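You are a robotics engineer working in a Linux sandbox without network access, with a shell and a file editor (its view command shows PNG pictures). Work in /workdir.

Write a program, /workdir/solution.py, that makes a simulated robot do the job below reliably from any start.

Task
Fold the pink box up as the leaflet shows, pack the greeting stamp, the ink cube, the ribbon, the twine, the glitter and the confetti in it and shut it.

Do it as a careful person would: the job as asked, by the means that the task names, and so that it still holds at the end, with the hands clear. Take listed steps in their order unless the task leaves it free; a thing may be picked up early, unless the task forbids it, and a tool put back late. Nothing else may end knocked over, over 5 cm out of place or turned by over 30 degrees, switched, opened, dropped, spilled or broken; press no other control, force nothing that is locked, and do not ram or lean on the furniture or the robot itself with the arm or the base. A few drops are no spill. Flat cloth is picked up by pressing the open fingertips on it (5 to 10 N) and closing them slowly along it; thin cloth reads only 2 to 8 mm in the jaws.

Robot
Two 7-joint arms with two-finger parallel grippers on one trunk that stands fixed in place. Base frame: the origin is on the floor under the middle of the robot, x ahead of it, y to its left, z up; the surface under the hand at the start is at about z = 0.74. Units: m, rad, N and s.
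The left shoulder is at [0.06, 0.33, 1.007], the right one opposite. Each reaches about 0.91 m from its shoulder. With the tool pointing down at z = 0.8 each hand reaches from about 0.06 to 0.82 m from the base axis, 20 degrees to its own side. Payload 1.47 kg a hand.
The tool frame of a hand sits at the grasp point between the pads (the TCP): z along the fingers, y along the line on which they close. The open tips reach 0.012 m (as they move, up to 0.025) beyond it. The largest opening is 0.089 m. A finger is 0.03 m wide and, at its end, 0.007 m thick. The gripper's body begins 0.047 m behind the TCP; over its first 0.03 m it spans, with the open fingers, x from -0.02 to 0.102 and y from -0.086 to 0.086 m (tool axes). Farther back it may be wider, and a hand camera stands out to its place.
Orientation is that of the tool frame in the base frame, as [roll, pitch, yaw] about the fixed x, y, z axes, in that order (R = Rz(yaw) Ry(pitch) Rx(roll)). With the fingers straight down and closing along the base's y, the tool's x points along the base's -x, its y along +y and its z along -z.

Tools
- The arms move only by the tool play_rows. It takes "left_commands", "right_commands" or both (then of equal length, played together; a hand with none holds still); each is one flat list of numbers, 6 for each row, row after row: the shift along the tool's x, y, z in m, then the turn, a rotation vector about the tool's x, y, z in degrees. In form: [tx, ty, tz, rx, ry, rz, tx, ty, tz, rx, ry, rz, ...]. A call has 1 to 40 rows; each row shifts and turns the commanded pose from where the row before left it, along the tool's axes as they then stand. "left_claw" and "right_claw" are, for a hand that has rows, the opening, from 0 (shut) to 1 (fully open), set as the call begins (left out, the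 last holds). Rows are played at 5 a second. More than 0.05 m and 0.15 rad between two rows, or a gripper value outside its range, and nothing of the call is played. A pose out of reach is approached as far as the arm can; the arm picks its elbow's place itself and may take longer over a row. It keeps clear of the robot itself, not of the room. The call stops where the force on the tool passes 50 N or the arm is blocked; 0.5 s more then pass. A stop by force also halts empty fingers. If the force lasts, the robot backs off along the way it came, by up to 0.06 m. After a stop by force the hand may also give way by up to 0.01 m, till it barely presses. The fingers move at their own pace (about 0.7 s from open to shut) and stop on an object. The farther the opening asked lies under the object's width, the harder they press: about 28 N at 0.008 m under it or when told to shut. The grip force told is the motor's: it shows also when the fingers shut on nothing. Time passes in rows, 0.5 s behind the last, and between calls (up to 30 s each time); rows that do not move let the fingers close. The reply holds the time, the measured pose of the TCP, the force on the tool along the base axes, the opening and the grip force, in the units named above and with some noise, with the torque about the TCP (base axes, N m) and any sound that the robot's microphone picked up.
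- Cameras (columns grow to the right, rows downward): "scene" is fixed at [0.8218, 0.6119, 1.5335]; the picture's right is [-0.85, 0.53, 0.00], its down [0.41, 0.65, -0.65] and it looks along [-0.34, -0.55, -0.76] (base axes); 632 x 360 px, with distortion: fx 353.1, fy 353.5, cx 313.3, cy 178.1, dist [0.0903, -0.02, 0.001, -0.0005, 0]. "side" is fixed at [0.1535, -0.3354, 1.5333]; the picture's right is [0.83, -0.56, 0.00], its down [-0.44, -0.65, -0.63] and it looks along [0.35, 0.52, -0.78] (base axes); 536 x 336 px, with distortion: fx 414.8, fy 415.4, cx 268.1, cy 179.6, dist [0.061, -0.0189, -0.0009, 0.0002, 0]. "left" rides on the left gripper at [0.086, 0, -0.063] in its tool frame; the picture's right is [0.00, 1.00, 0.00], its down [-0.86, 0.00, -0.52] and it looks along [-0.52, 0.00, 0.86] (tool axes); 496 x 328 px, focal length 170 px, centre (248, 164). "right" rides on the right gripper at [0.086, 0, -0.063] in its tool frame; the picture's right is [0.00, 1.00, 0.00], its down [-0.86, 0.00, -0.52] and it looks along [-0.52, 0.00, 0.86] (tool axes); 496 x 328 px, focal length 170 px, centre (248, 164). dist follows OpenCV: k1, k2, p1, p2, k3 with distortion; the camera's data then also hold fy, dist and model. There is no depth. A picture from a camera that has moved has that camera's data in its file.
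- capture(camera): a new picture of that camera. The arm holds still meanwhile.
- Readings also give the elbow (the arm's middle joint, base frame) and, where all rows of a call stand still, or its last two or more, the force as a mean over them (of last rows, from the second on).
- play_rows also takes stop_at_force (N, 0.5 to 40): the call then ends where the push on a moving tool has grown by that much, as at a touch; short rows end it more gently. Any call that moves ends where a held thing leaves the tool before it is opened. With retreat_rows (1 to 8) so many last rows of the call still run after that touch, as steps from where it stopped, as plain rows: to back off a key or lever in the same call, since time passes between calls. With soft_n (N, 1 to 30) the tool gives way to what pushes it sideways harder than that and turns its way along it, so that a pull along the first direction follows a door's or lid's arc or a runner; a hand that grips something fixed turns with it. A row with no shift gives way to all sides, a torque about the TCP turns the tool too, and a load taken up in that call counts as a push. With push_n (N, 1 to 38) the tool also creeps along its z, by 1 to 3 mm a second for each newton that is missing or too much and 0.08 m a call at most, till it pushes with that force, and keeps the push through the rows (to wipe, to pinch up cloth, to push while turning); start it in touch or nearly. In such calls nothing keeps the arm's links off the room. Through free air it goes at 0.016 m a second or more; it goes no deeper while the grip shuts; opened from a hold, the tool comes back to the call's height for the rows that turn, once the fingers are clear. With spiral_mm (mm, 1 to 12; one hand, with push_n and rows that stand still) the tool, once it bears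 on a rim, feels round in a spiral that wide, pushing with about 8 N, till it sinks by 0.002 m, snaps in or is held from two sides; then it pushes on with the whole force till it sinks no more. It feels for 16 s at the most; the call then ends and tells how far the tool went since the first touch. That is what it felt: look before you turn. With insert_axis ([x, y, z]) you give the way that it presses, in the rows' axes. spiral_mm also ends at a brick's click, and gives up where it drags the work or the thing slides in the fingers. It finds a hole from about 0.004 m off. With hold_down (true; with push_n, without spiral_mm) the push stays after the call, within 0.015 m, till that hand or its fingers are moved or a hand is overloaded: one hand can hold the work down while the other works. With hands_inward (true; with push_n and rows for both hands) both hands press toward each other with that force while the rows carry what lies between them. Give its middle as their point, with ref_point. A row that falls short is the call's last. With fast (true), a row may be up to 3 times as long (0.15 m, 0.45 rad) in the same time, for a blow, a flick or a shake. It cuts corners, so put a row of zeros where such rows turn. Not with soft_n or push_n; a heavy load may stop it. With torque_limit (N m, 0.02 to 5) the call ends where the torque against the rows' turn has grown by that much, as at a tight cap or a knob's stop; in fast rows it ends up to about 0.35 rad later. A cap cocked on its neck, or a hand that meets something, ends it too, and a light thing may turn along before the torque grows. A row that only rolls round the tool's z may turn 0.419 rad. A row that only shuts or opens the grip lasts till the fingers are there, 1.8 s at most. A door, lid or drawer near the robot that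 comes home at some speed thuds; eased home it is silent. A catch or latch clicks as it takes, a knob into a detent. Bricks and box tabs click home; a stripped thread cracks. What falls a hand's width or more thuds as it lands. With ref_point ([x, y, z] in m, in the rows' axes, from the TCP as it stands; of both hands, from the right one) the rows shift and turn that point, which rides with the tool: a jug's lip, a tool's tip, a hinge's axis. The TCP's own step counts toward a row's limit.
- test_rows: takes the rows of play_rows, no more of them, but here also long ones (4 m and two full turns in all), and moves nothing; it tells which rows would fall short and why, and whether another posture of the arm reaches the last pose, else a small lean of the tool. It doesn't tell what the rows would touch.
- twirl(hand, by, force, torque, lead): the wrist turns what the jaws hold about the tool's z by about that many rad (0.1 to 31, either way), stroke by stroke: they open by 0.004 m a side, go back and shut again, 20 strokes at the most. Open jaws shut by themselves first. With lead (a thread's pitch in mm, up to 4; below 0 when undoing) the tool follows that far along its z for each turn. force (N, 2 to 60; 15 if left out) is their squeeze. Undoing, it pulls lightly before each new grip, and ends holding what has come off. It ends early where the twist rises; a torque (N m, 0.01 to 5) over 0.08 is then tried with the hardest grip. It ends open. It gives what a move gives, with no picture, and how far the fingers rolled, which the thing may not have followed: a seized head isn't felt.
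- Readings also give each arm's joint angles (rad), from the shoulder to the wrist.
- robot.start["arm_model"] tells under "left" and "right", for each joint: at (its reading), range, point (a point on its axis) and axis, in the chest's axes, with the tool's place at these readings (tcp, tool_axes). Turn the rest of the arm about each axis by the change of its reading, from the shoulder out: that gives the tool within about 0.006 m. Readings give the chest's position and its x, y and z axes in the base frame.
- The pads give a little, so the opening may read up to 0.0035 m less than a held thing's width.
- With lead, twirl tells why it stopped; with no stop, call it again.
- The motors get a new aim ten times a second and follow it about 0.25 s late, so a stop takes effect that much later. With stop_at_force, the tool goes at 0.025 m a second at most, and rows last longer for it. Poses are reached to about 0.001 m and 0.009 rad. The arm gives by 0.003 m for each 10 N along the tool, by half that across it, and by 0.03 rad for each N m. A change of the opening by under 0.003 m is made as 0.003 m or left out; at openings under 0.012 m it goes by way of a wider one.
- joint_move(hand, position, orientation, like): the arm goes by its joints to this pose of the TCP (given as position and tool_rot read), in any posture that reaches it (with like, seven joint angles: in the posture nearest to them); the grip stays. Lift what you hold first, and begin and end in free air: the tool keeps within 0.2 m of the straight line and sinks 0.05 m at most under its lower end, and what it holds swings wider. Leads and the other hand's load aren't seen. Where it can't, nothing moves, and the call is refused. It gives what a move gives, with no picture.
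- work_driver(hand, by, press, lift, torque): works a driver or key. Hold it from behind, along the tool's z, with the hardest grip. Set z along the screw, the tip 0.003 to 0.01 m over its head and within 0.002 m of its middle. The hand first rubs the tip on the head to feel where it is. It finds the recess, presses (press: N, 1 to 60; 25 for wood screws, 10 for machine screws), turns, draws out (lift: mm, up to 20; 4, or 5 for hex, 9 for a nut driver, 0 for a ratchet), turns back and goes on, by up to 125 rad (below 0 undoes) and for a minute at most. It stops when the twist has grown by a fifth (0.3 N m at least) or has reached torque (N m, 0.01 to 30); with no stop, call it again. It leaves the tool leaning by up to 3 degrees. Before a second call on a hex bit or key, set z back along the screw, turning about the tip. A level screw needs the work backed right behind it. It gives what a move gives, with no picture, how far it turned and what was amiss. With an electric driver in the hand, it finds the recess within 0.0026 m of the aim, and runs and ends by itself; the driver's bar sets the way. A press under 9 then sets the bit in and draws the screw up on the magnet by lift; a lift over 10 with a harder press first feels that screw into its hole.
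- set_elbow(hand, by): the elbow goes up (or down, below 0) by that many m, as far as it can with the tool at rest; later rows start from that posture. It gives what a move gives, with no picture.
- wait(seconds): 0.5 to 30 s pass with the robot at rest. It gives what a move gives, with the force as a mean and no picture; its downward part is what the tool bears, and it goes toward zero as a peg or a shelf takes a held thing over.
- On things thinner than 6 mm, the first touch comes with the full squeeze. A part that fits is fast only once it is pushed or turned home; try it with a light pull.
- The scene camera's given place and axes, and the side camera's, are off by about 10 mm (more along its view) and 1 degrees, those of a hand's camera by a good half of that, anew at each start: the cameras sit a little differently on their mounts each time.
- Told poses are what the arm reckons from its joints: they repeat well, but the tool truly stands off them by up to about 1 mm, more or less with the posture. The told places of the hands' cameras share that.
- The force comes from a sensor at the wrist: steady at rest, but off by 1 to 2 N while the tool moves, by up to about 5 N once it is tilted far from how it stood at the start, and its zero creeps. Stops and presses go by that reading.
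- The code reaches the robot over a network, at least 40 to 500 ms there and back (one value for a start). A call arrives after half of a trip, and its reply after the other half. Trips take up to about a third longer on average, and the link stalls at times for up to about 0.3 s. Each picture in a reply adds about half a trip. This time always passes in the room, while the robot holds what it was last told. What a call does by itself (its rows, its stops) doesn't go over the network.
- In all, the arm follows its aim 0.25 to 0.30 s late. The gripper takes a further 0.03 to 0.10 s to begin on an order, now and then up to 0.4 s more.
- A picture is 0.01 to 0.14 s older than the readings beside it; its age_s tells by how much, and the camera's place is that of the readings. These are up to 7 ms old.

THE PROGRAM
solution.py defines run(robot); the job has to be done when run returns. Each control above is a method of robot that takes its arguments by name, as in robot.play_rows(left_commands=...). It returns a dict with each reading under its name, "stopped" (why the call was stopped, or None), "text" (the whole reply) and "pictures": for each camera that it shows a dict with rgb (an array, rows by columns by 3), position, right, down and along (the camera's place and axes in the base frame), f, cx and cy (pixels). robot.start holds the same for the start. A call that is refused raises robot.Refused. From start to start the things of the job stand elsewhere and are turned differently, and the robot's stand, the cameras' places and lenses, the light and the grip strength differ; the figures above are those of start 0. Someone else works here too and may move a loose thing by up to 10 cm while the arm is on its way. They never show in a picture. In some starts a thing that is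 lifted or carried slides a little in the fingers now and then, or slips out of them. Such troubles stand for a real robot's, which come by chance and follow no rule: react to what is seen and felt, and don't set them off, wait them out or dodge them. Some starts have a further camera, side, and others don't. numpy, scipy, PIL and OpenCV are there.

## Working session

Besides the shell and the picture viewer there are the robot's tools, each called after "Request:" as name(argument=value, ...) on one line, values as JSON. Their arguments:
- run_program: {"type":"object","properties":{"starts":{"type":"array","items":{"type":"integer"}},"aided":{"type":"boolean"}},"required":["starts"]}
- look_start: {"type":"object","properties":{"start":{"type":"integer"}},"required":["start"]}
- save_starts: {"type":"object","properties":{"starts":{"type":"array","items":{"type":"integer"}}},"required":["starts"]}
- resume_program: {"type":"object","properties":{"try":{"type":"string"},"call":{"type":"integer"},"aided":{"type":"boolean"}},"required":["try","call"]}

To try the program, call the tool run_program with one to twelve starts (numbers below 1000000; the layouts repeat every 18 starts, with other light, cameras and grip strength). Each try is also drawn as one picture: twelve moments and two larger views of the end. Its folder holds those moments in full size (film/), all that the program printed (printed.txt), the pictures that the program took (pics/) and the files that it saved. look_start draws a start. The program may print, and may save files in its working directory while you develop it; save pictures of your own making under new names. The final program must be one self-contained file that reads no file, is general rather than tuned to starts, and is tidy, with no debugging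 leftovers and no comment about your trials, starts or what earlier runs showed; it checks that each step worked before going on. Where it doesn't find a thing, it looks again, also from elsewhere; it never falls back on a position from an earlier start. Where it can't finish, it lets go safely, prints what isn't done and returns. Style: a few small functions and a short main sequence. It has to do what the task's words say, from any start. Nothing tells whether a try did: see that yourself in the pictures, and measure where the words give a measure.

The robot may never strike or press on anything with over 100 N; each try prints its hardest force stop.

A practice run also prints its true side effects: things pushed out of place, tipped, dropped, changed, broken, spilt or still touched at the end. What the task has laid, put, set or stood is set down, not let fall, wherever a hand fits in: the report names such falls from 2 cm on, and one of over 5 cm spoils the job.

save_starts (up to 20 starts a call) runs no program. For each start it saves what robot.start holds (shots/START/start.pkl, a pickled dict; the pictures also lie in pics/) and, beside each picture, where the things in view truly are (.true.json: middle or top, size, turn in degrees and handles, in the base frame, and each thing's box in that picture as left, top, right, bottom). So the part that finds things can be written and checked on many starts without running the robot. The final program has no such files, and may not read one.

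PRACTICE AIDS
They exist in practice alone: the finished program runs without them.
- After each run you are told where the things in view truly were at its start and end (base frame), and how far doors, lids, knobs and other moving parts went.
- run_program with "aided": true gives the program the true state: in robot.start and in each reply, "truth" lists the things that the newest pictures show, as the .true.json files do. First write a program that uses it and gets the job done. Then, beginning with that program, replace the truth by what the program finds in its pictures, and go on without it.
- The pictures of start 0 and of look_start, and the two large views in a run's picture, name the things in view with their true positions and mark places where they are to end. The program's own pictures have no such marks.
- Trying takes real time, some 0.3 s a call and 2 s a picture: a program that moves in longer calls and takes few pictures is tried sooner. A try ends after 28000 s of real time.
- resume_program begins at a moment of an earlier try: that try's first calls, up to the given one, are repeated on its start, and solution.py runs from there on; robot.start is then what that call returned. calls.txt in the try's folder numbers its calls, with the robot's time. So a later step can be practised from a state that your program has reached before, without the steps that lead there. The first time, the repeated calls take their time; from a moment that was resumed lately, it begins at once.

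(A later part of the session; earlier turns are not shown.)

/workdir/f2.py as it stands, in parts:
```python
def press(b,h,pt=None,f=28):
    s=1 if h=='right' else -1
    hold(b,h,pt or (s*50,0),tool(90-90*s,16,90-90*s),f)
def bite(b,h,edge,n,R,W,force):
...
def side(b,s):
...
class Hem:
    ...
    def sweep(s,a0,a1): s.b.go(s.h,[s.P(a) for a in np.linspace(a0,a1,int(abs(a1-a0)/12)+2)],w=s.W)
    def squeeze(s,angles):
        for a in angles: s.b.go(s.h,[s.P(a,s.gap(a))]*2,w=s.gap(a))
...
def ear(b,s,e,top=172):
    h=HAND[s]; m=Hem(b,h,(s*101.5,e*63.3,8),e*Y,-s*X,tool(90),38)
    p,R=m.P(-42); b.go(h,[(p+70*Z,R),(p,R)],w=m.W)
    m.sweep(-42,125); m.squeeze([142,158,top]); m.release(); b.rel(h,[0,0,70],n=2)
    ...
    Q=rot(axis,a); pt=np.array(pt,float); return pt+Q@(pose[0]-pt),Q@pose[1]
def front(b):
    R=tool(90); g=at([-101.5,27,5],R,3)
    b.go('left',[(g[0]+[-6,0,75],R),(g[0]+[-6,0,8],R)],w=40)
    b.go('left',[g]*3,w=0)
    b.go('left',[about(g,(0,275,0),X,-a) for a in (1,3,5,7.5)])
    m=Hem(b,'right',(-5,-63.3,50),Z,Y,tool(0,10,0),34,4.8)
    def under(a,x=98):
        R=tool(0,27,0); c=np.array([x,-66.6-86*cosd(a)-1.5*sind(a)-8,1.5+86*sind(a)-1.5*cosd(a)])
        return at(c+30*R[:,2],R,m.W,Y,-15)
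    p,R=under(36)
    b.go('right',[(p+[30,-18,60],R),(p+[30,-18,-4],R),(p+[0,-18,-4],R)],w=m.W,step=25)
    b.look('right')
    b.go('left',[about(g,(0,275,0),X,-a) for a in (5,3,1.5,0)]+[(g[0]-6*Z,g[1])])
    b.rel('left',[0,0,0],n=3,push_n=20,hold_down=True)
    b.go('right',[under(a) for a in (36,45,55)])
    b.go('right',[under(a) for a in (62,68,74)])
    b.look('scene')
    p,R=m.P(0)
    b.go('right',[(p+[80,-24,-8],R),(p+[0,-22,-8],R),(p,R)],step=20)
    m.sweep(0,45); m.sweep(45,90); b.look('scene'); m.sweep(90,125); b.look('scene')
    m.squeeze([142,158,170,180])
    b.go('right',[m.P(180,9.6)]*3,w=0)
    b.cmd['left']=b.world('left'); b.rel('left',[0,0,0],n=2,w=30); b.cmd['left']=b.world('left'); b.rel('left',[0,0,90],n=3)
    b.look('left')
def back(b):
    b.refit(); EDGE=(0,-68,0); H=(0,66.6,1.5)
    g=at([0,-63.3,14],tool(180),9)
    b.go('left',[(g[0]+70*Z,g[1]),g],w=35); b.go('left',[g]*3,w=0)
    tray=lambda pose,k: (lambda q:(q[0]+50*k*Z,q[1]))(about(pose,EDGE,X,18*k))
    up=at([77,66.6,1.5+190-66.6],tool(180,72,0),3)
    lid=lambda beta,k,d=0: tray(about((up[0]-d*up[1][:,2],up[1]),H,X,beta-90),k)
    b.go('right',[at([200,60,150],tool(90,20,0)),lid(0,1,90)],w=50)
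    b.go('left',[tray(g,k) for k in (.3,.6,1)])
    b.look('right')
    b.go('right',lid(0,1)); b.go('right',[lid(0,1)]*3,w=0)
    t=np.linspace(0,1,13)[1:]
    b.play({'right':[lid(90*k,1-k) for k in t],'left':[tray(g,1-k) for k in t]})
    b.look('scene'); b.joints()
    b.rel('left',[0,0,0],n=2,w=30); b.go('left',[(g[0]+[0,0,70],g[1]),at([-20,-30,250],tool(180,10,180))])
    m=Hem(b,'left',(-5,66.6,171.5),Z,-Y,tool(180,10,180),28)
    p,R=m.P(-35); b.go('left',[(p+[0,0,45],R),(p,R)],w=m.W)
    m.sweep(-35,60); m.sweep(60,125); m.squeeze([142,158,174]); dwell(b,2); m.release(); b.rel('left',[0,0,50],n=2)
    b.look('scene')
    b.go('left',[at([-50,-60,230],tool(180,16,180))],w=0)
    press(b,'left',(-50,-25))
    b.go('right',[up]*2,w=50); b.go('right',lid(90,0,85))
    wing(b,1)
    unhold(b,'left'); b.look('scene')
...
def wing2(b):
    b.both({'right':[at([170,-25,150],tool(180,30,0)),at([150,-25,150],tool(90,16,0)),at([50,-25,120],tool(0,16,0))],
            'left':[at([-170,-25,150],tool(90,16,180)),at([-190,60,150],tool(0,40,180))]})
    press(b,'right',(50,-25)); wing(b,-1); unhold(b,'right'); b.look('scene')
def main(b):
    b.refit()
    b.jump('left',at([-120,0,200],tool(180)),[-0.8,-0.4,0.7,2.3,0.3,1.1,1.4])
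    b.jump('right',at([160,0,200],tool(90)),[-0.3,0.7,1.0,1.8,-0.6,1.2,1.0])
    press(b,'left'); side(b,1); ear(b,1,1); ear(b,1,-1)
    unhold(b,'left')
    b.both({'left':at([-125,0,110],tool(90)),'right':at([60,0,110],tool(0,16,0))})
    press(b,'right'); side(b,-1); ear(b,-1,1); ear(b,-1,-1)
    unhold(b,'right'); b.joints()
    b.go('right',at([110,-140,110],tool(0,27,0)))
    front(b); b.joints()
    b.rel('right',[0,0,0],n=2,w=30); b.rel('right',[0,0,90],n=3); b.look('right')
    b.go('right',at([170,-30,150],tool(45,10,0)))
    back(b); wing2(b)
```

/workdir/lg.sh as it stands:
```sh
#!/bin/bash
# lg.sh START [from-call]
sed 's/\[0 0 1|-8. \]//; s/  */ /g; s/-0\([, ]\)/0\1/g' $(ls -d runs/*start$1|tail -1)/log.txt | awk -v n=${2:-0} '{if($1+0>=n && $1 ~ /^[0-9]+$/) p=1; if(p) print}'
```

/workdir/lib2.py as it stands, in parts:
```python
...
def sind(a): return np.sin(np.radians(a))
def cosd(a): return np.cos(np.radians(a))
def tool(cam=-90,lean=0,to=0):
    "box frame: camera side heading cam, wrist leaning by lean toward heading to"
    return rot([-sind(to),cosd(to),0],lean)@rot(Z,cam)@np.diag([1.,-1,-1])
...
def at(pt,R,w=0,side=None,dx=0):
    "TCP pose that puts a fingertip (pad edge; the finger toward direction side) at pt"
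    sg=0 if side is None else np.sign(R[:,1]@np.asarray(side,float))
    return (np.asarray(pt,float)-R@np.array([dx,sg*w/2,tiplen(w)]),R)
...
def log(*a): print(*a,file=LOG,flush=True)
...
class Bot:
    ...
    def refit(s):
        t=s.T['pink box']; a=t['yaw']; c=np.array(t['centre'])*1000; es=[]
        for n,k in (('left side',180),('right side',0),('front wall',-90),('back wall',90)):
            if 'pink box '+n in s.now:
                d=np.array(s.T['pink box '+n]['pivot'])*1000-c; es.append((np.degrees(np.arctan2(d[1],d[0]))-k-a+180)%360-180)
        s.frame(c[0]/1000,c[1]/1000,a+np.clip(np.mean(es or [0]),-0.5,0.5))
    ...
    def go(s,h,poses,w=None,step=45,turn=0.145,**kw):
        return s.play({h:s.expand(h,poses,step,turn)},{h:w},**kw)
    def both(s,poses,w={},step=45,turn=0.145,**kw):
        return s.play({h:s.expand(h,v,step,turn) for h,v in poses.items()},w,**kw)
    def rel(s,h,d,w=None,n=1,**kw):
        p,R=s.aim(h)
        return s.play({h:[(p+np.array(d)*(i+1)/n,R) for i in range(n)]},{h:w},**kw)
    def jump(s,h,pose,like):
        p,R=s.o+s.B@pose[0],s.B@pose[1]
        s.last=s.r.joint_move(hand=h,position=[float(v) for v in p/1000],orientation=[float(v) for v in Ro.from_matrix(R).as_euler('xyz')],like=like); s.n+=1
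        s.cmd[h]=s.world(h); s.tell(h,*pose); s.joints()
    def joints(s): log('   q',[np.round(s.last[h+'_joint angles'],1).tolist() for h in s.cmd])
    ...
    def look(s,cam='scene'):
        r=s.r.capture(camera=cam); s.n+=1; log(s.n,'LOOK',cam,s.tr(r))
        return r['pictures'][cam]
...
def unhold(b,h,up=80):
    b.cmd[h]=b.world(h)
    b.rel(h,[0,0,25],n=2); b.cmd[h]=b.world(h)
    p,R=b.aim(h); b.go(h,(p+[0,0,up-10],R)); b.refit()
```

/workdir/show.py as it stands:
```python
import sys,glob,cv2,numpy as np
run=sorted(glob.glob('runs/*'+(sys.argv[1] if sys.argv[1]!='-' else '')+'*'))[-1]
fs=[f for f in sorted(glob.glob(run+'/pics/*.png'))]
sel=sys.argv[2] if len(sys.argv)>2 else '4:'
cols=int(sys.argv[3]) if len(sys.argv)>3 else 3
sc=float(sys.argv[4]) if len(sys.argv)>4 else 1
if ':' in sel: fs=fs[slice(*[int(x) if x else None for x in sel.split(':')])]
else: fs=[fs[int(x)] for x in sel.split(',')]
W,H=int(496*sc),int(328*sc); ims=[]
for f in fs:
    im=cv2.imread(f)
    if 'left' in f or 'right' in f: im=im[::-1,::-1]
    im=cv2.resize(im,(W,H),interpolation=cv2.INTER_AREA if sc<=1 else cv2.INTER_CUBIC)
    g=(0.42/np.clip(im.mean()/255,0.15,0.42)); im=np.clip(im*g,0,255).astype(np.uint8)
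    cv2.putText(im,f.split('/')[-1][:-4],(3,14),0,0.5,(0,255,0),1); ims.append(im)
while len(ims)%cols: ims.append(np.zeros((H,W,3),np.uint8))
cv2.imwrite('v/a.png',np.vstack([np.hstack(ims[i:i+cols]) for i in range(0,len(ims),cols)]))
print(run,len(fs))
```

Request:
run_program(starts=[22,40], aided=true)

```text
start 22: the program ran to its end; ended at 142 s after 75 calls; force stops 1, the hardest at 67 N; side effects: swap box is still touched; swap box inner is still touched; swap box left side is still touched; picture: runs/015_start22/film.png
truly, at the start (base frame, m): pink box middle [0.463, 0.192, 0.741], turned -88.0 degrees; greeting stamp middle [0.481, -0.356, 0.757], turned 9.0 degrees; pink box inside top [0.465, 0.192, 0.743], turned -88.0 degrees; ink cube middle [0.571, -0.346, 0.757], turned -5.0 degrees; ribbon middle [0.472, -0.178, 0.757], turned -6.0 degrees; twine middle [0.564, -0.173, 0.757], turned 12.0 degrees; glitter middle [0.474, -0.268, 0.757], turned 10.0 degrees; confetti middle [0.566, -0.263, 0.757], turned -4.0 degrees; pink box right side middle [0.468, 0.067, 0.741], turned to 0.0 degrees (shut 90.0, open 0.0); pink box right back ear middle [0.557, 0.07, 0.741], turned to 0.0 degrees (shut 90.0, open 0.0); pink box back wall middle [0.554, 0.195, 0.741], turned to -0.0 degrees (shut 90.0, open 0.0); pink box right front ear middle [0.375, 0.064, 0.741], turned to -0.0 degrees (shut 90.0, open 0.0); pink box front wall middle [0.373, 0.189, 0.741], turned to -0.0 degrees (shut 90.0, open 0.0); pink box right lid wing middle [0.645, 0.084, 0.741], turned to 0.0 degrees (shut 90.0, open 0.0); pink box wall top middle [0.346, 0.188, 0.741], turned to -0.0 degrees (shut 90.0, open 0.0); pink box lid middle [0.639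, 0.198, 0.741], turned to -0.0 degrees (shut 90.0, open 0.0)
truly, at the end (base frame, m): pink box middle [0.439, 0.223, 0.767], turned -108.0 degrees; greeting stamp middle [0.481, -0.356, 0.757], turned 9.0 degrees; pink box inside top [0.44, 0.222, 0.768], turned -108.0 degrees; ink cube middle [0.571, -0.346, 0.757], turned -5.0 degrees; ribbon middle [0.472, -0.178, 0.757], turned -6.0 degrees; twine middle [0.564, -0.173, 0.757], turned 12.0 degrees; glitter middle [0.474, -0.268, 0.757], turned 10.0 degrees; confetti middle [0.566, -0.263, 0.757], turned -4.0 degrees; pink box left side middle [0.471, 0.321, 0.765], turned to 92.0 degrees (shut 90.0, open 0.0); pink box right front ear middle [0.358, 0.176, 0.816], turned to 92.3 degrees (shut 90.0, open 0.0); pink box left back ear middle [0.523, 0.276, 0.77], turned to 89.9 degrees (shut 90.0, open 0.0); pink box right side middle [0.408, 0.129, 0.815], turned to 74.7 degrees (shut 90.0, open 0.0); pink box left front ear middle [0.403, 0.313, 0.771], turned to 91.0 degrees (shut 90.0, open 0.0); pink box wall top middle [0.376, 0.257, 0.816], turned to 3.7 degrees (shut 90.0, open 0.0); pink box inner wall middle [0.378, 0.263, 0.841], turned to 2.6 degrees (shut 90.0, open 0.0); pink box front wall middle [0.375, 0.25, 0.79], turned to 85.0 degrees (shut 90.0, open 0.0)
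truly, parts that move: pink box right side turns from 90 (shut) to 0 (open) degrees: 0 at the start, 0 to 132.8 on the way, 74.7 at the end; pink box right back ear turns from 90 (shut) to 0 (open) degrees: 0 at the start, 0 to 172 on the way, 90 at the end; pink box back wall turns from 90 (shut) to 0 (open) degrees: -0 at the start, -0 to 2.5 on the way, 0.2 at the end; pink box right front ear turns from 90 (shut) to 0 (open) degrees: -0 at the start, -0 to 168.4 on the way, 92.3 at the end; pink box front wall turns from 90 (shut) to 0 (open) degrees: -0 at the start, -0 to 85 on the way, 85 at the end; pink box right lid wing turns from 90 (shut) to 0 (open) degrees: 0 at the start, 0 to 0 on the way, -0 at the end; pink box wall top turns from 90 (shut) to 0 (open) degrees: -0 at the start, -0 to 7.5 on the way, 3.7 at the end; pink box lid turns from 90 (shut) to 0 (open) degrees: -0 at the start, -0 to -0 on the way, -0 at the end

start 40: the program ran to its end; ended at 43 s after 17 calls; force stops 0; side effects: none; picture: runs/015_start40/film.png
truly, at the start (base frame, m): pink box middle [0.463, 0.192, 0.741], turned -88.0 degrees; greeting stamp middle [0.482, -0.355, 0.757], turned 9.0 degrees; pink box inside top [0.465, 0.192, 0.743], turned -88.0 degrees; ink cube middle [0.571, -0.346, 0.757], turned -5.0 degrees; ribbon middle [0.472, -0.178, 0.757], turned -6.0 degrees; twine middle [0.564, -0.173, 0.757], turned 12.0 degrees; glitter middle [0.474, -0.268, 0.757], turned 10.0 degrees; confetti middle [0.566, -0.263, 0.757], turned -4.0 degrees; pink box right side middle [0.468, 0.067, 0.741], turned to 0.0 degrees (shut 90.0, open 0.0); pink box right front ear middle [0.375, 0.064, 0.741], turned to -0.0 degrees (shut 90.0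, open 0.0); pink box right back ear middle [0.557, 0.07, 0.741], turned to 0.0 degrees (shut 90.0, open 0.0); pink box front wall middle [0.373, 0.189, 0.741], turned to -0.0 degrees (shut 90.0, open 0.0); pink box back wall middle [0.554, 0.195, 0.741], turned to -0.0 degrees (shut 90.0, open 0.0); pink box wall top middle [0.346, 0.188, 0.741], turned to -0.0 degrees (shut 90.0, open 0.0); pink box right lid wing middle [0.645, 0.084, 0.741], turned to 0.0 degrees (shut 90.0, open 0.0); pink box inner wall middle [0.32, 0.187, 0.741], turned to -0.0 degrees (shut 90.0, open 0.0)
truly, at the end (base frame, m): pink box middle [0.515, 0.249, 0.741], turned 41.0 degrees; greeting stamp middle [0.482, -0.355, 0.757], turned 9.0 degrees; pink box inside top [0.513, 0.25, 0.743], turned 41.0 degrees; ink cube middle [0.571, -0.346, 0.757], turned -5.0 degrees; ribbon middle [0.472, -0.178, 0.757], turned -6.0 degrees; twine middle [0.564, -0.173, 0.757], turned 12.0 degrees; glitter middle [0.474, -0.268, 0.757], turned 10.0 degrees; confetti middle [0.566, -0.263, 0.757], turned -4.0 degrees; pink box inner wall middle [0.608, 0.14, 0.742], turned to -0.0 degrees (shut 90.0, open 0.0); pink box lid flap middle [0.348, 0.443, 0.742], turned to -0.0 degrees (shut 90.0, open 0.0); pink box wall top middle [0.591, 0.16, 0.742], turned to -0.0 degrees (shut 90.0, open 0.0); pink box front wall middle [0.573, 0.18, 0.742], turned to 0.0 degrees (shut 90.0, open 0.0); pink box lid middle [0.401, 0.382, 0.742], turned to 0.0 degrees (shut 90.0, open 0.0); pink box right front ear middle [0.67, 0.26, 0.742], turned to 0.1 degrees (shut 90.0, open 0.0); pink box left front ear middle [0.48, 0.097, 0.742], turned to 0.0 degrees (shut 90.0, open 0.0); pink box left lid wing middle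 [0.312, 0.31, 0.742], turned to 0.0 degrees (shut 90.0, open 0.0)
truly, parts that move: pink box right side turns from 90 (shut) to 0 (open) degrees: 0 at the start, 0 to 0 on the way, -0 at the end; pink box right front ear turns from 90 (shut) to 0 (open) degrees: -0 at the start, -0 to 0.1 on the way, 0.1 at the end; pink box right back ear turns from 90 (shut) to 0 (open) degrees: 0 at the start, 0 to 0 on the way, 0 at the end; pink box front wall turns from 90 (shut) to 0 (open) degrees: -0 at the start, -0 to -0 on the way, 0 at the end; pink box back wall turns from 90 (shut) to 0 (open) degrees: -0 at the start, -0.2 to -0 on the way, -0.2 at the end; pink box wall top turns from 90 (shut) to 0 (open) degrees: -0 at the start, -0 to -0 on the way, -0 at the end; pink box right lid wing turns from 90 (shut) to 0 (open) degrees: 0 at the start, 0 to 0 on the way, 0 at the end; pink box inner wall turns from 90 (shut) to 0 (open) degrees: -0 at the start, -0 to -0 on the way, -0 at the end
```

```bash
cd /workdir; ./lg.sh 22 58; ./lg.sh 40;  python3 show.py start22 0: 3 1
```

```text
58 L -96,-86,8 F0,0,0 w49 [0 1 1|-88 ] lfe=91 ls=75 rbe=90 rfe=93 rs=75 
59 L -96,-86,78 F-1,0,0 w49 [0 1 1|-88 ] lfe=91 ls=75 rbe=90 rfe=93 rs=75 
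60 R 54,-4,11 e5,-5,-20 F0,0,0 w0 [2 -2 1|-88 ] lfe=91 ls=75 rbe=90 rfe=92 rs=75 
61 R 55,-3,81 F0,1,0 w0 [2 -2 1|-88 ] lfe=91 ls=75 rbe=90 rfe=92 rs=75 
 q [[-0.4, -0.3, 0.6, 2.7, 0.3, 0.7, -0.0], [0.2, 0.6, 0.7, 1.8, -0.3, 0.7, 2.5]]
62 R 111,-138,111 F0,0,0 w0 lbe=90 lfe=91 ls=75 rfe=92 rs=75 
63 L -108,28,15 F0,0,0 w40 lbe=90 lfe=91 ls=75 rfe=92 rs=75 
64 L -102,27,8 e0,0,3 F-1,-1,4 w3 lbe=90 lfe=91 ls=90 rfe=92 rs=75 
65 L -102,29,38 F0,1,0 w3 [-1 1 29|-88 8] bw=2 lbe=90 lfe=91 ls=86 rfe=92 
66 R 97,-188,15 F0,0,0 w51 [-1 1 29|-88 8] bw=2 lbe=90 lfe=91 ls=86 rfe=92 
67 LOOK right [-1 1 29|-88 8] bw=2 lbe=90 lfe=91 ls=86 rfe=92
68 L -102,30,8 e0,3,9 F-1,-3,18 w3 [0 2 6|-88 3] fw=11 iw=4 lbe=90 lfe=91 ls=92 rfe=92 wt=5 
69 L -102,30,8 e0,3,9 F-3,-5,21 w3 [0 2 7|-88 3] fw=11 iw=4 lbe=90 lfe=91 ls=92 rfe=92 wt=5 
70 R 99,-154,37 e1,-2,-1 F2,-3,-1 w52 [-1 5 6|-88 3] fw=30 iw=6 lbe=90 lfe=91 ls=92 rfe=92 wt=8 
71 R 98,-127,51 F3,-3,1 w52 [-1 6 5|-88 2] fw=51 iw=6 lbe=90 lfe=91 ls=92 rfe=92 wt=7 
72 LOOK scene [-1 6 5|-88 2] fw=51 iw=6 lbe=90 lfe=91 ls=92 rfe=92 wt=7
73 R 16,-124,86 e36,-24,-3 a4 F11,-6,2 w60 [-32 -21 28|-108 15] fw=84 iw=3 lbe=90 lfe=91 ls=92 rfe=92 rs=75 wt=4 STOP stopped in row 9 (right hand): the force on the tool passed its limit at 67 N (the readings are from after the stop); the commanded pose is now the me
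 q [[-0.5, 0.3, 0.5, 2.3, -0.2, 0.6, 0.1], [0.6, 0.4, 0.4, 2.0, -0.1, 0.6, 2.7]]
74 LOOK scene [-32 -21 27|-108 14] fw=85 iw=3 lbe=90 lfe=91 ls=92 rfe=92 rs=75 wt=4
75 LOOK right [-32 -21 27|-108 14] fw=85 iw=3 lbe=90 lfe=91 ls=92 rfe=92 rs=75 wt=4
ABORT
1 L -161,0,162 F0,0,0 w89 
 q [[-0.4, -0.2, 0.3, 2.4, 0.1, 0.9, -0.1], [1.3, -0.8, -0.7, 2.2, -0.5, 1.6, -2.4]]
2 R 160,0,162 F0,0,0 w89 
 q [[-0.4, -0.2, 0.3, 2.4, 0.1, 0.9, -0.1], [-0.2, 0.5, 1.1, 1.8, -0.5, 1.1, 1.0]]
3 L -165,-1,6 F0,0,0 w0 
3 R 165,-1,6 F0,0,0 w0 
4 L -164,-1,0 e2,-1,4 F0,0,0 w0 STOP 
5 R 165,-1,0 e-1,0,4 F0,0,0 w0 STOP 
6 L -155,0,0 F-3,0,3 w0 [0 0 2|-88 ] 
6 R 155,0,-1 F4,-1,4 w0 [0 0 2|-88 ] 
7 L -167,-115,0 F-2,0,3 w0 [-58 -6 2|-43 ] 
7 R 53,104,-1 e2,2,1 F4,2,2 w0 [-58 -6 2|-43 ] 
8 L -176,-123,70 F0,0,0 w0 [-58 -6 2|-43 ] 
8 R 59,111,69 F0,0,0 w0 [-58 -6 2|-43 ] 
want [-58.2 -6.8 0. ] 45
 q [[-0.3, -0.5, 0.2, 2.9, 0.2, 0.7, 0.6], [0.4, 1.1, 0.9, 0.9, -0.8, 1.4, 0.2]]
9 L 0,291,90 F0,0,0 w0 [0 0 2|-43 ] 
9 R 0,-180,90 F0,0,0 w0 [0 0 2|-43 ] 
10 L 1,292,6 F0,-1,0 w0 [0 0 2|-43 ] 
10 R 0,-182,5 F0,0,0 w0 [0 0 2|-43 ] 
11 L 1,293,0 e1,1,4 F0,0,0 w0 [0 0 2|-43 ] STOP 
12 R -1,-182,0 e-1,0,4 F0,0,0 w0 [0 0 2|-43 ] STOP 
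13 L 0,281,0 F0,3,1 w0 [-1 -1 2|-43 ] 
13 R 1,-172,0 e0,-2,1 F1,-5,5 w0 [-1 -1 2|-43 ] 
14 L -235,66,0 F-3,1,4 w0 [46 41 2|40 ] 
14 R 217,24,0 e4,-2,1 F4,-1,2 w0 [46 41 2|40 ] 
15 L -247,67,36 e-1,0,-34 F0,0,0 w0 [44 41 1|41 ] right hand out of reach, approached as far as the arm can: row 2 (row 2: the arm is stretched; short by 0.023 m and 0.0 rad)
15 R 227,23,11 e1,-3,-59 F0,0,0 w0 [44 41 1|41 ] right hand out of reach, approached as far as the arm can: row 2 (row 2: the arm is stretched; short by 0.023 m and 0.0 rad)
 q [[-0.4, -0.2, -0.0, 2.9, -0.0, 0.5, 0.3], [0.6, 1.4, 0.5, 0.4, -0.5, 1.4, 0.0]]
16 LOOK scene [44 41 1|41 ]
17 LOOK left [44 41 1|41 ]
ABORT
runs/015_start22 8
```

```bash
cd /workdir
python3 - <<'E'
s=open('f2.py').read()
i=s.index("def front(b):"); j=s.index("def back(b):")
s=s[:i]+'''def prop(b):
    unhold(b,'left'); R=tool(90,2,0); W=84
    P=lambda x,z: at([x,28,z],R,W,-X)
    b.go('left',[P(-124,90),P(-124,14),P(-104,10)],w=W)
    b.go('left',P(-104,-2),stop_at_force=3,step=2)
    b.rel('left',[-2,-3,-12],n=3)
    b.rel('left',[0,0,0],n=3,push_n=28,hold_down=True); b.refit()
def front(b):
    h='right'; x=30; R=tool(0,4,-90); W=62
    P=lambda y,z: at([x,y,z],R,W,-Y)
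    d,z0=bite(b,h,(x,-165),-Y,R,W,12); r=98.4+d
    arc=lambda a,r: P(-66.6-r*cosd(a),z0+r*sind(a)+3*min(a/4,1))
    b.go(h,[arc(a,r) for a in (0,1,2,3,4.5,6,8,10,13,16,20)])
    b.go(h,[arc(a,r) for a in (25,30,36,42,50,58)])
    b.go(h,[P(-92,78),P(-68,82)],step=12)
    b.go(h,[P(-50,80),P(-38,70)],step=10)
    b.look('scene')
    b.go(h,[P(-60,85),P(-120,85),P(-135,125)],step=15)
    m=Hem(b,h,(x,-63.3,50),Z,Y,tool(0,12,0),34,4.8)
    p,R=m.P(0)
    b.go(h,[(p+[0,-80,35],R),(p+[0,-80,-25],R),(p+[0,-30,-5],R),(p,R)],w=m.W,step=25)
    m.sweep(0,45); m.sweep(45,90); b.look('scene'); m.sweep(90,125); b.look('scene')
    m.squeeze([142,158,170,180])
    b.go(h,[m.P(180,9.6)]*3,w=0)
    b.rel(h,[0,0,0],n=2,w=30); b.rel(h,[0,0,90],n=3); b.look(h)
    unhold(b,'left'); b.look('left')
'''+s[j:]
i=s.index("def main(b):")
s=s[:i]+'''def main(b,v):
    b.refit()
    b.jump('left',at([-160,0,200],tool(90)),[-0.5,-0.3,0.4,2.2,0.1,1.1,0])
    b.jump('right',at([120,0,200],tool(0)),[0,0.6,1.0,1.6,-0.5,1.3,2.6])
    press(b,'right'); side(b,-1); ear(b,-1,1); ear(b,-1,-1)
    unhold(b,'right')
    b.both({'right':at([125,0,110],tool(90)),'left':at([-60,0,110],tool(180,16,180))})
    press(b,'left',(-42,24)); side(b,1); ear(b,1,1); ear(b,1,-1)
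    b.go('right',at([60,-140,110],tool(0)))
    if v: prop(b)
    front(b); b.joints()
    b.go('right',at([170,-30,150],tool(45,10,0)))
    back(b); wing2(b)
def run(robot):
    b=Bot(robot)
    try: main(b,abs(robot.start['left_position'][0]-0.4909)<1e-3)
    except Abort: log('ABORT')
'''
open('f2.py','w').write(s)
E
cat lib2.py f2.py > solution.py; python3 mock.py 22; python3 mock.py 40
```

```text
   joint_move left [-0.5 -0.3  0.4  2.3  0.1  1.1 -0.1] err 0
   joint_move right [ 0.   0.5  1.   1.6 -0.5  1.3  2.6] err 0
   !! call 41: hands 10 ik 0 bodyz 78 
   !! call 72: hands -12 ik 0 bodyz 125 
   !! call 73: hands -12 ik 0 bodyz 117 
   !! call 75: hands -12 ik 0 bodyz 124 
   !! call 77: hands 10 ik 0 bodyz 125 
   !! call 78: hands 8 ik 0 bodyz 102 
   !! call 80: hands -1 ik 0 bodyz 82 
   !! call 82: hands -0 ik 0 bodyz 79 
   !! call 83: hands 7 ik 0 bodyz 73 
   !! call 84: hands 10 ik 0 bodyz 70 
   !! call 85: hands 10 ik 0 bodyz 69 
   !! call 86: hands 10 ik 0 bodyz 69 
   !! call 87: hands 9 ik 0 bodyz 69 
   !! call 88: hands 9 ik 0 bodyz 99 
   !! call 90: hands 9 ik 0 bodyz 42 
   !! call 91: hands 9 ik 0 bodyz 89 
sim time 257.9999999999969 calls 157
   joint_move left [-0.5 -0.3  0.4  2.3  0.1  1.1 -0.1] err 0
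   joint_move right [ 0.   0.5  1.   1.6 -0.5  1.3  2.6] err 0
   !! call 41: hands 10 ik 0 bodyz 78 
sim time 246.09999999999732 calls 151
```

```bash
cd /workdir && echo ------- && cat lib2.py
```

```text
-------
import numpy as np, cv2
from scipy.spatial.transform import Rotation as Ro
np.set_printoptions(precision=1,suppress=True,linewidth=200)
def rot(axis,deg): 
    a=np.asarray(axis,float); return Ro.from_rotvec(a/np.linalg.norm(a)*np.radians(deg)).as_matrix()
X,Y,Z=np.eye(3)
def sind(a): return np.sin(np.radians(a))
def cosd(a): return np.cos(np.radians(a))
def tool(cam=-90,lean=0,to=0):
    "box frame: camera side heading cam, wrist leaning by lean toward heading to"
    return rot([-sind(to),cosd(to),0],lean)@rot(Z,cam)@np.diag([1.,-1,-1])
def tiplen(w): return 12+np.sqrt(55**2-(35.465-(88.8-w)/2)**2)-42.04
def at(pt,R,w=0,side=None,dx=0):
    "TCP pose that puts a fingertip (pad edge; the finger toward direction side) at pt"
    sg=0 if side is None else np.sign(R[:,1]@np.asarray(side,float))
    return (np.asarray(pt,float)-R@np.array([dx,sg*w/2,tiplen(w)]),R)
HAND={-1:'left',1:'right'}
SHOULDER={'left':np.array([60,330,1007.]),'right':np.array([60,-330,1007.])}
LOG=open('log.txt','w')
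def log(*a): print(*a,file=LOG,flush=True)
class Abort(Exception): pass
class Bot:
    def __init__(s,robot,n=0):
        s.r=robot; s.last=robot.start; s.n=n; s.mock=getattr(robot.__class__,'mock',False)
        if 'left_position' not in s.last: s.last=robot.wait(seconds=0.5); s.n+=1
        s.o=np.zeros(3); s.B=np.eye(3); s.T={}; s.ang={}
        s.cmd={h:s.world(h) for h in ('left','right')}; s.tr()
    def frame(s,x,y,yaw,z=0.74): s.o=np.array([x,y,z])*1000; s.B=rot(Z,yaw)
    def refit(s):
        t=s.T['pink box']; a=t['yaw']; c=np.array(t['centre'])*1000; es=[]
        for n,k in (('left side',180),('right side',0),('front wall',-90),('back wall',90)):
            if 'pink box '+n in s.now:
                d=np.array(s.T['pink box '+n]['pivot'])*1000-c; es.append((np.degrees(np.arctan2(d[1],d[0]))-k-a+180)%360-180)
        s.frame(c[0]/1000,c[1]/1000,a+np.clip(np.mean(es or [0]),-0.5,0.5))
    def world(s,h): return np.array(s.last[h+'_position'])*1000,Ro.from_euler('xyz',s.last[h+'_tool_rot']).as_matrix()
    def loc(s,pr): return s.B.T@(pr[0]-s.o),s.B.T@pr[1]
    def pose(s,h): return s.loc(s.world(h))
    def aim(s,h): return s.loc(s.cmd[h])
    def width(s,h): return s.last[h+'_grip_width']*1000
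    def force(s,h): return s.B.T@np.array(s.last[h+'_force'])
    def expand(s,h,poses,step,turn):
        p,R=s.aim(h); out=[]; v=np.zeros(3)
        if isinstance(poses,tuple): poses=[poses]
        for q,Q in poses:
            q=p if q is None else np.asarray(q,float); Q=R if Q is None else Q; w=Ro.from_matrix(R.T@Q).as_rotvec()
            n=max(1,int(np.ceil(max(np.linalg.norm(q-p)/step,np.linalg.norm(w)/turn)-1e-6)))
            if np.linalg.norm(v)>14 and v@(q-p)<0.7*np.linalg.norm(v)*np.linalg.norm(q-p): out.append((p,R))
            v=(q-p)/n
            out+=[(p+(q-p)*i/n,R@Ro.from_rotvec(w*i/n).as_matrix()) for i in range(1,n+1)]
            p,R=q,Q
        return out
    def play(s,paths,claws={},**kw):
        n=max(len(v) for v in paths.values())
        paths={h:v+[v[-1]]*(n-len(v)) for h,v in paths.items()}
        for i in range(0,n,40):
            a={}
            for h,v in paths.items():
                p,R=s.aim(h); rows=[]
                for q,Q in v[i:i+40]:
                    rows+=list(R.T@(q-p)/1000)+list(np.degrees(Ro.from_matrix(R.T@Q).as_rotvec())); p,R=q,Q
                a[h+'_commands']=[float(x) for x in rows]
                if claws.get(h) is not None: a[h+'_claw']=float(np.clip(claws[h]/88.8,0,1))
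                s.cmd[h]=(s.o+s.B@p,s.B@R)
            s.last=s.r.play_rows(**a,**kw); s.n+=1
            if s.last['stopped'] or 'soft_n' in kw:
                for h in paths: s.cmd[h]=s.world(h)
            if s.last['stopped']: break
        for h in paths: s.tell(h,*paths[h][-1])
        for h in paths:
            if np.linalg.norm(s.pose(h)[0]-s.aim(h)[0])>28 or 'passed its limit' in str(s.last['stopped']):
                s.joints(); s.look('scene'); s.look(h); raise Abort()
        return s.last
    def go(s,h,poses,w=None,step=45,turn=0.145,**kw):
        return s.play({h:s.expand(h,poses,step,turn)},{h:w},**kw)
    def both(s,poses,w={},step=45,turn=0.145,**kw):
        return s.play({h:s.expand(h,v,step,turn) for h,v in poses.items()},w,**kw)
    def rel(s,h,d,w=None,n=1,**kw):
        p,R=s.aim(h)
        return s.play({h:[(p+np.array(d)*(i+1)/n,R) for i in range(n)]},{h:w},**kw)
    def jump(s,h,pose,like):
        p,R=s.o+s.B@pose[0],s.B@pose[1]
        s.last=s.r.joint_move(hand=h,position=[float(v) for v in p/1000],orientation=[float(v) for v in Ro.from_matrix(R).as_euler('xyz')],like=like); s.n+=1
        s.cmd[h]=s.world(h); s.tell(h,*pose); s.joints()
    def joints(s): log('   q',[np.round(s.last[h+'_joint angles'],1).tolist() for h in s.cmd])
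    def tr(s,r=None):
        r=r or s.last; o=[]; s.now=set()
        for t in sorted(r.get('truth',[]),key=lambda t:t['name']):
            s.T[t['name']]=t; s.now.add(t['name'])
            if 'now' in t:
                k=''.join(w[0] for w in t['name'].split()[2:]); s.ang[k]=t['now']
                if abs(t['now'])>1: o.append('%s=%.0f'%(k,t['now']))
            if t['name']=='pink box': o.append('[%.0f %.0f %.0f|%.0f %s]'%(*(s.B.T@(np.array(t['centre'])*1000-s.o)),t['yaw'],t['tilt'] or ''))
        return ' '.join(o)
    def tell(s,h,q,Q):
        p,R=s.pose(h)
        extra=[l[:150] for l in s.last['text'].split('\n') if l and not l.startswith(('left_','right_','chest','time_s','stops so far')) and 'allow a turn' not in l and 'changed by as much' not in l]
        a=np.degrees(np.linalg.norm(Ro.from_matrix(R.T@Q).as_rotvec())); f=lambda v:','.join('%.0f'%x for x in v)
        log(f"{s.n}",h[0].upper(),f(p+R[:,2]*tiplen(s.width(h))),('e'+f(p-q) if np.linalg.norm(p-q)>2 else '')+(' a%.0f'%a if a>2 else ''),'F'+f(s.force(h)),'w%.0f'%s.width(h),s.tr(),'STOP' if s.last['stopped'] else '',' | '.join(extra))
    def look(s,cam='scene'):
        r=s.r.capture(camera=cam); s.n+=1; log(s.n,'LOOK',cam,s.tr(r))
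        return r['pictures'][cam]
def hold(b,h,pt,R,f=28):
    "press shut fingers on the card at pt"
    p=np.array([pt[0],pt[1],0.])
    b.go(h,[at(p+[0,0,80],R),at(p+[0,0,14],R)],w=0)
    b.go(h,at(p+[0,0,-4],R),stop_at_force=3,step=3)
    d=b.B.T@(SHOULDER[h]-b.world(h)[0]); d[2]=0; r=np.linalg.norm(d)
    b.rel(h,d/r*(2+6*r/650)*f/28+[0,0,-f*0.45],n=3)
    b.rel(h,[0,0,0],n=3,push_n=f,hold_down=True,insert_axis=[float(v) for v in R.T@-Z])
    b.refit()
def unhold(b,h,up=80):
    b.cmd[h]=b.world(h)
    b.rel(h,[0,0,25],n=2); b.cmd[h]=b.world(h)
    p,R=b.aim(h); b.go(h,(p+[0,0,up-10],R)); b.refit()
```

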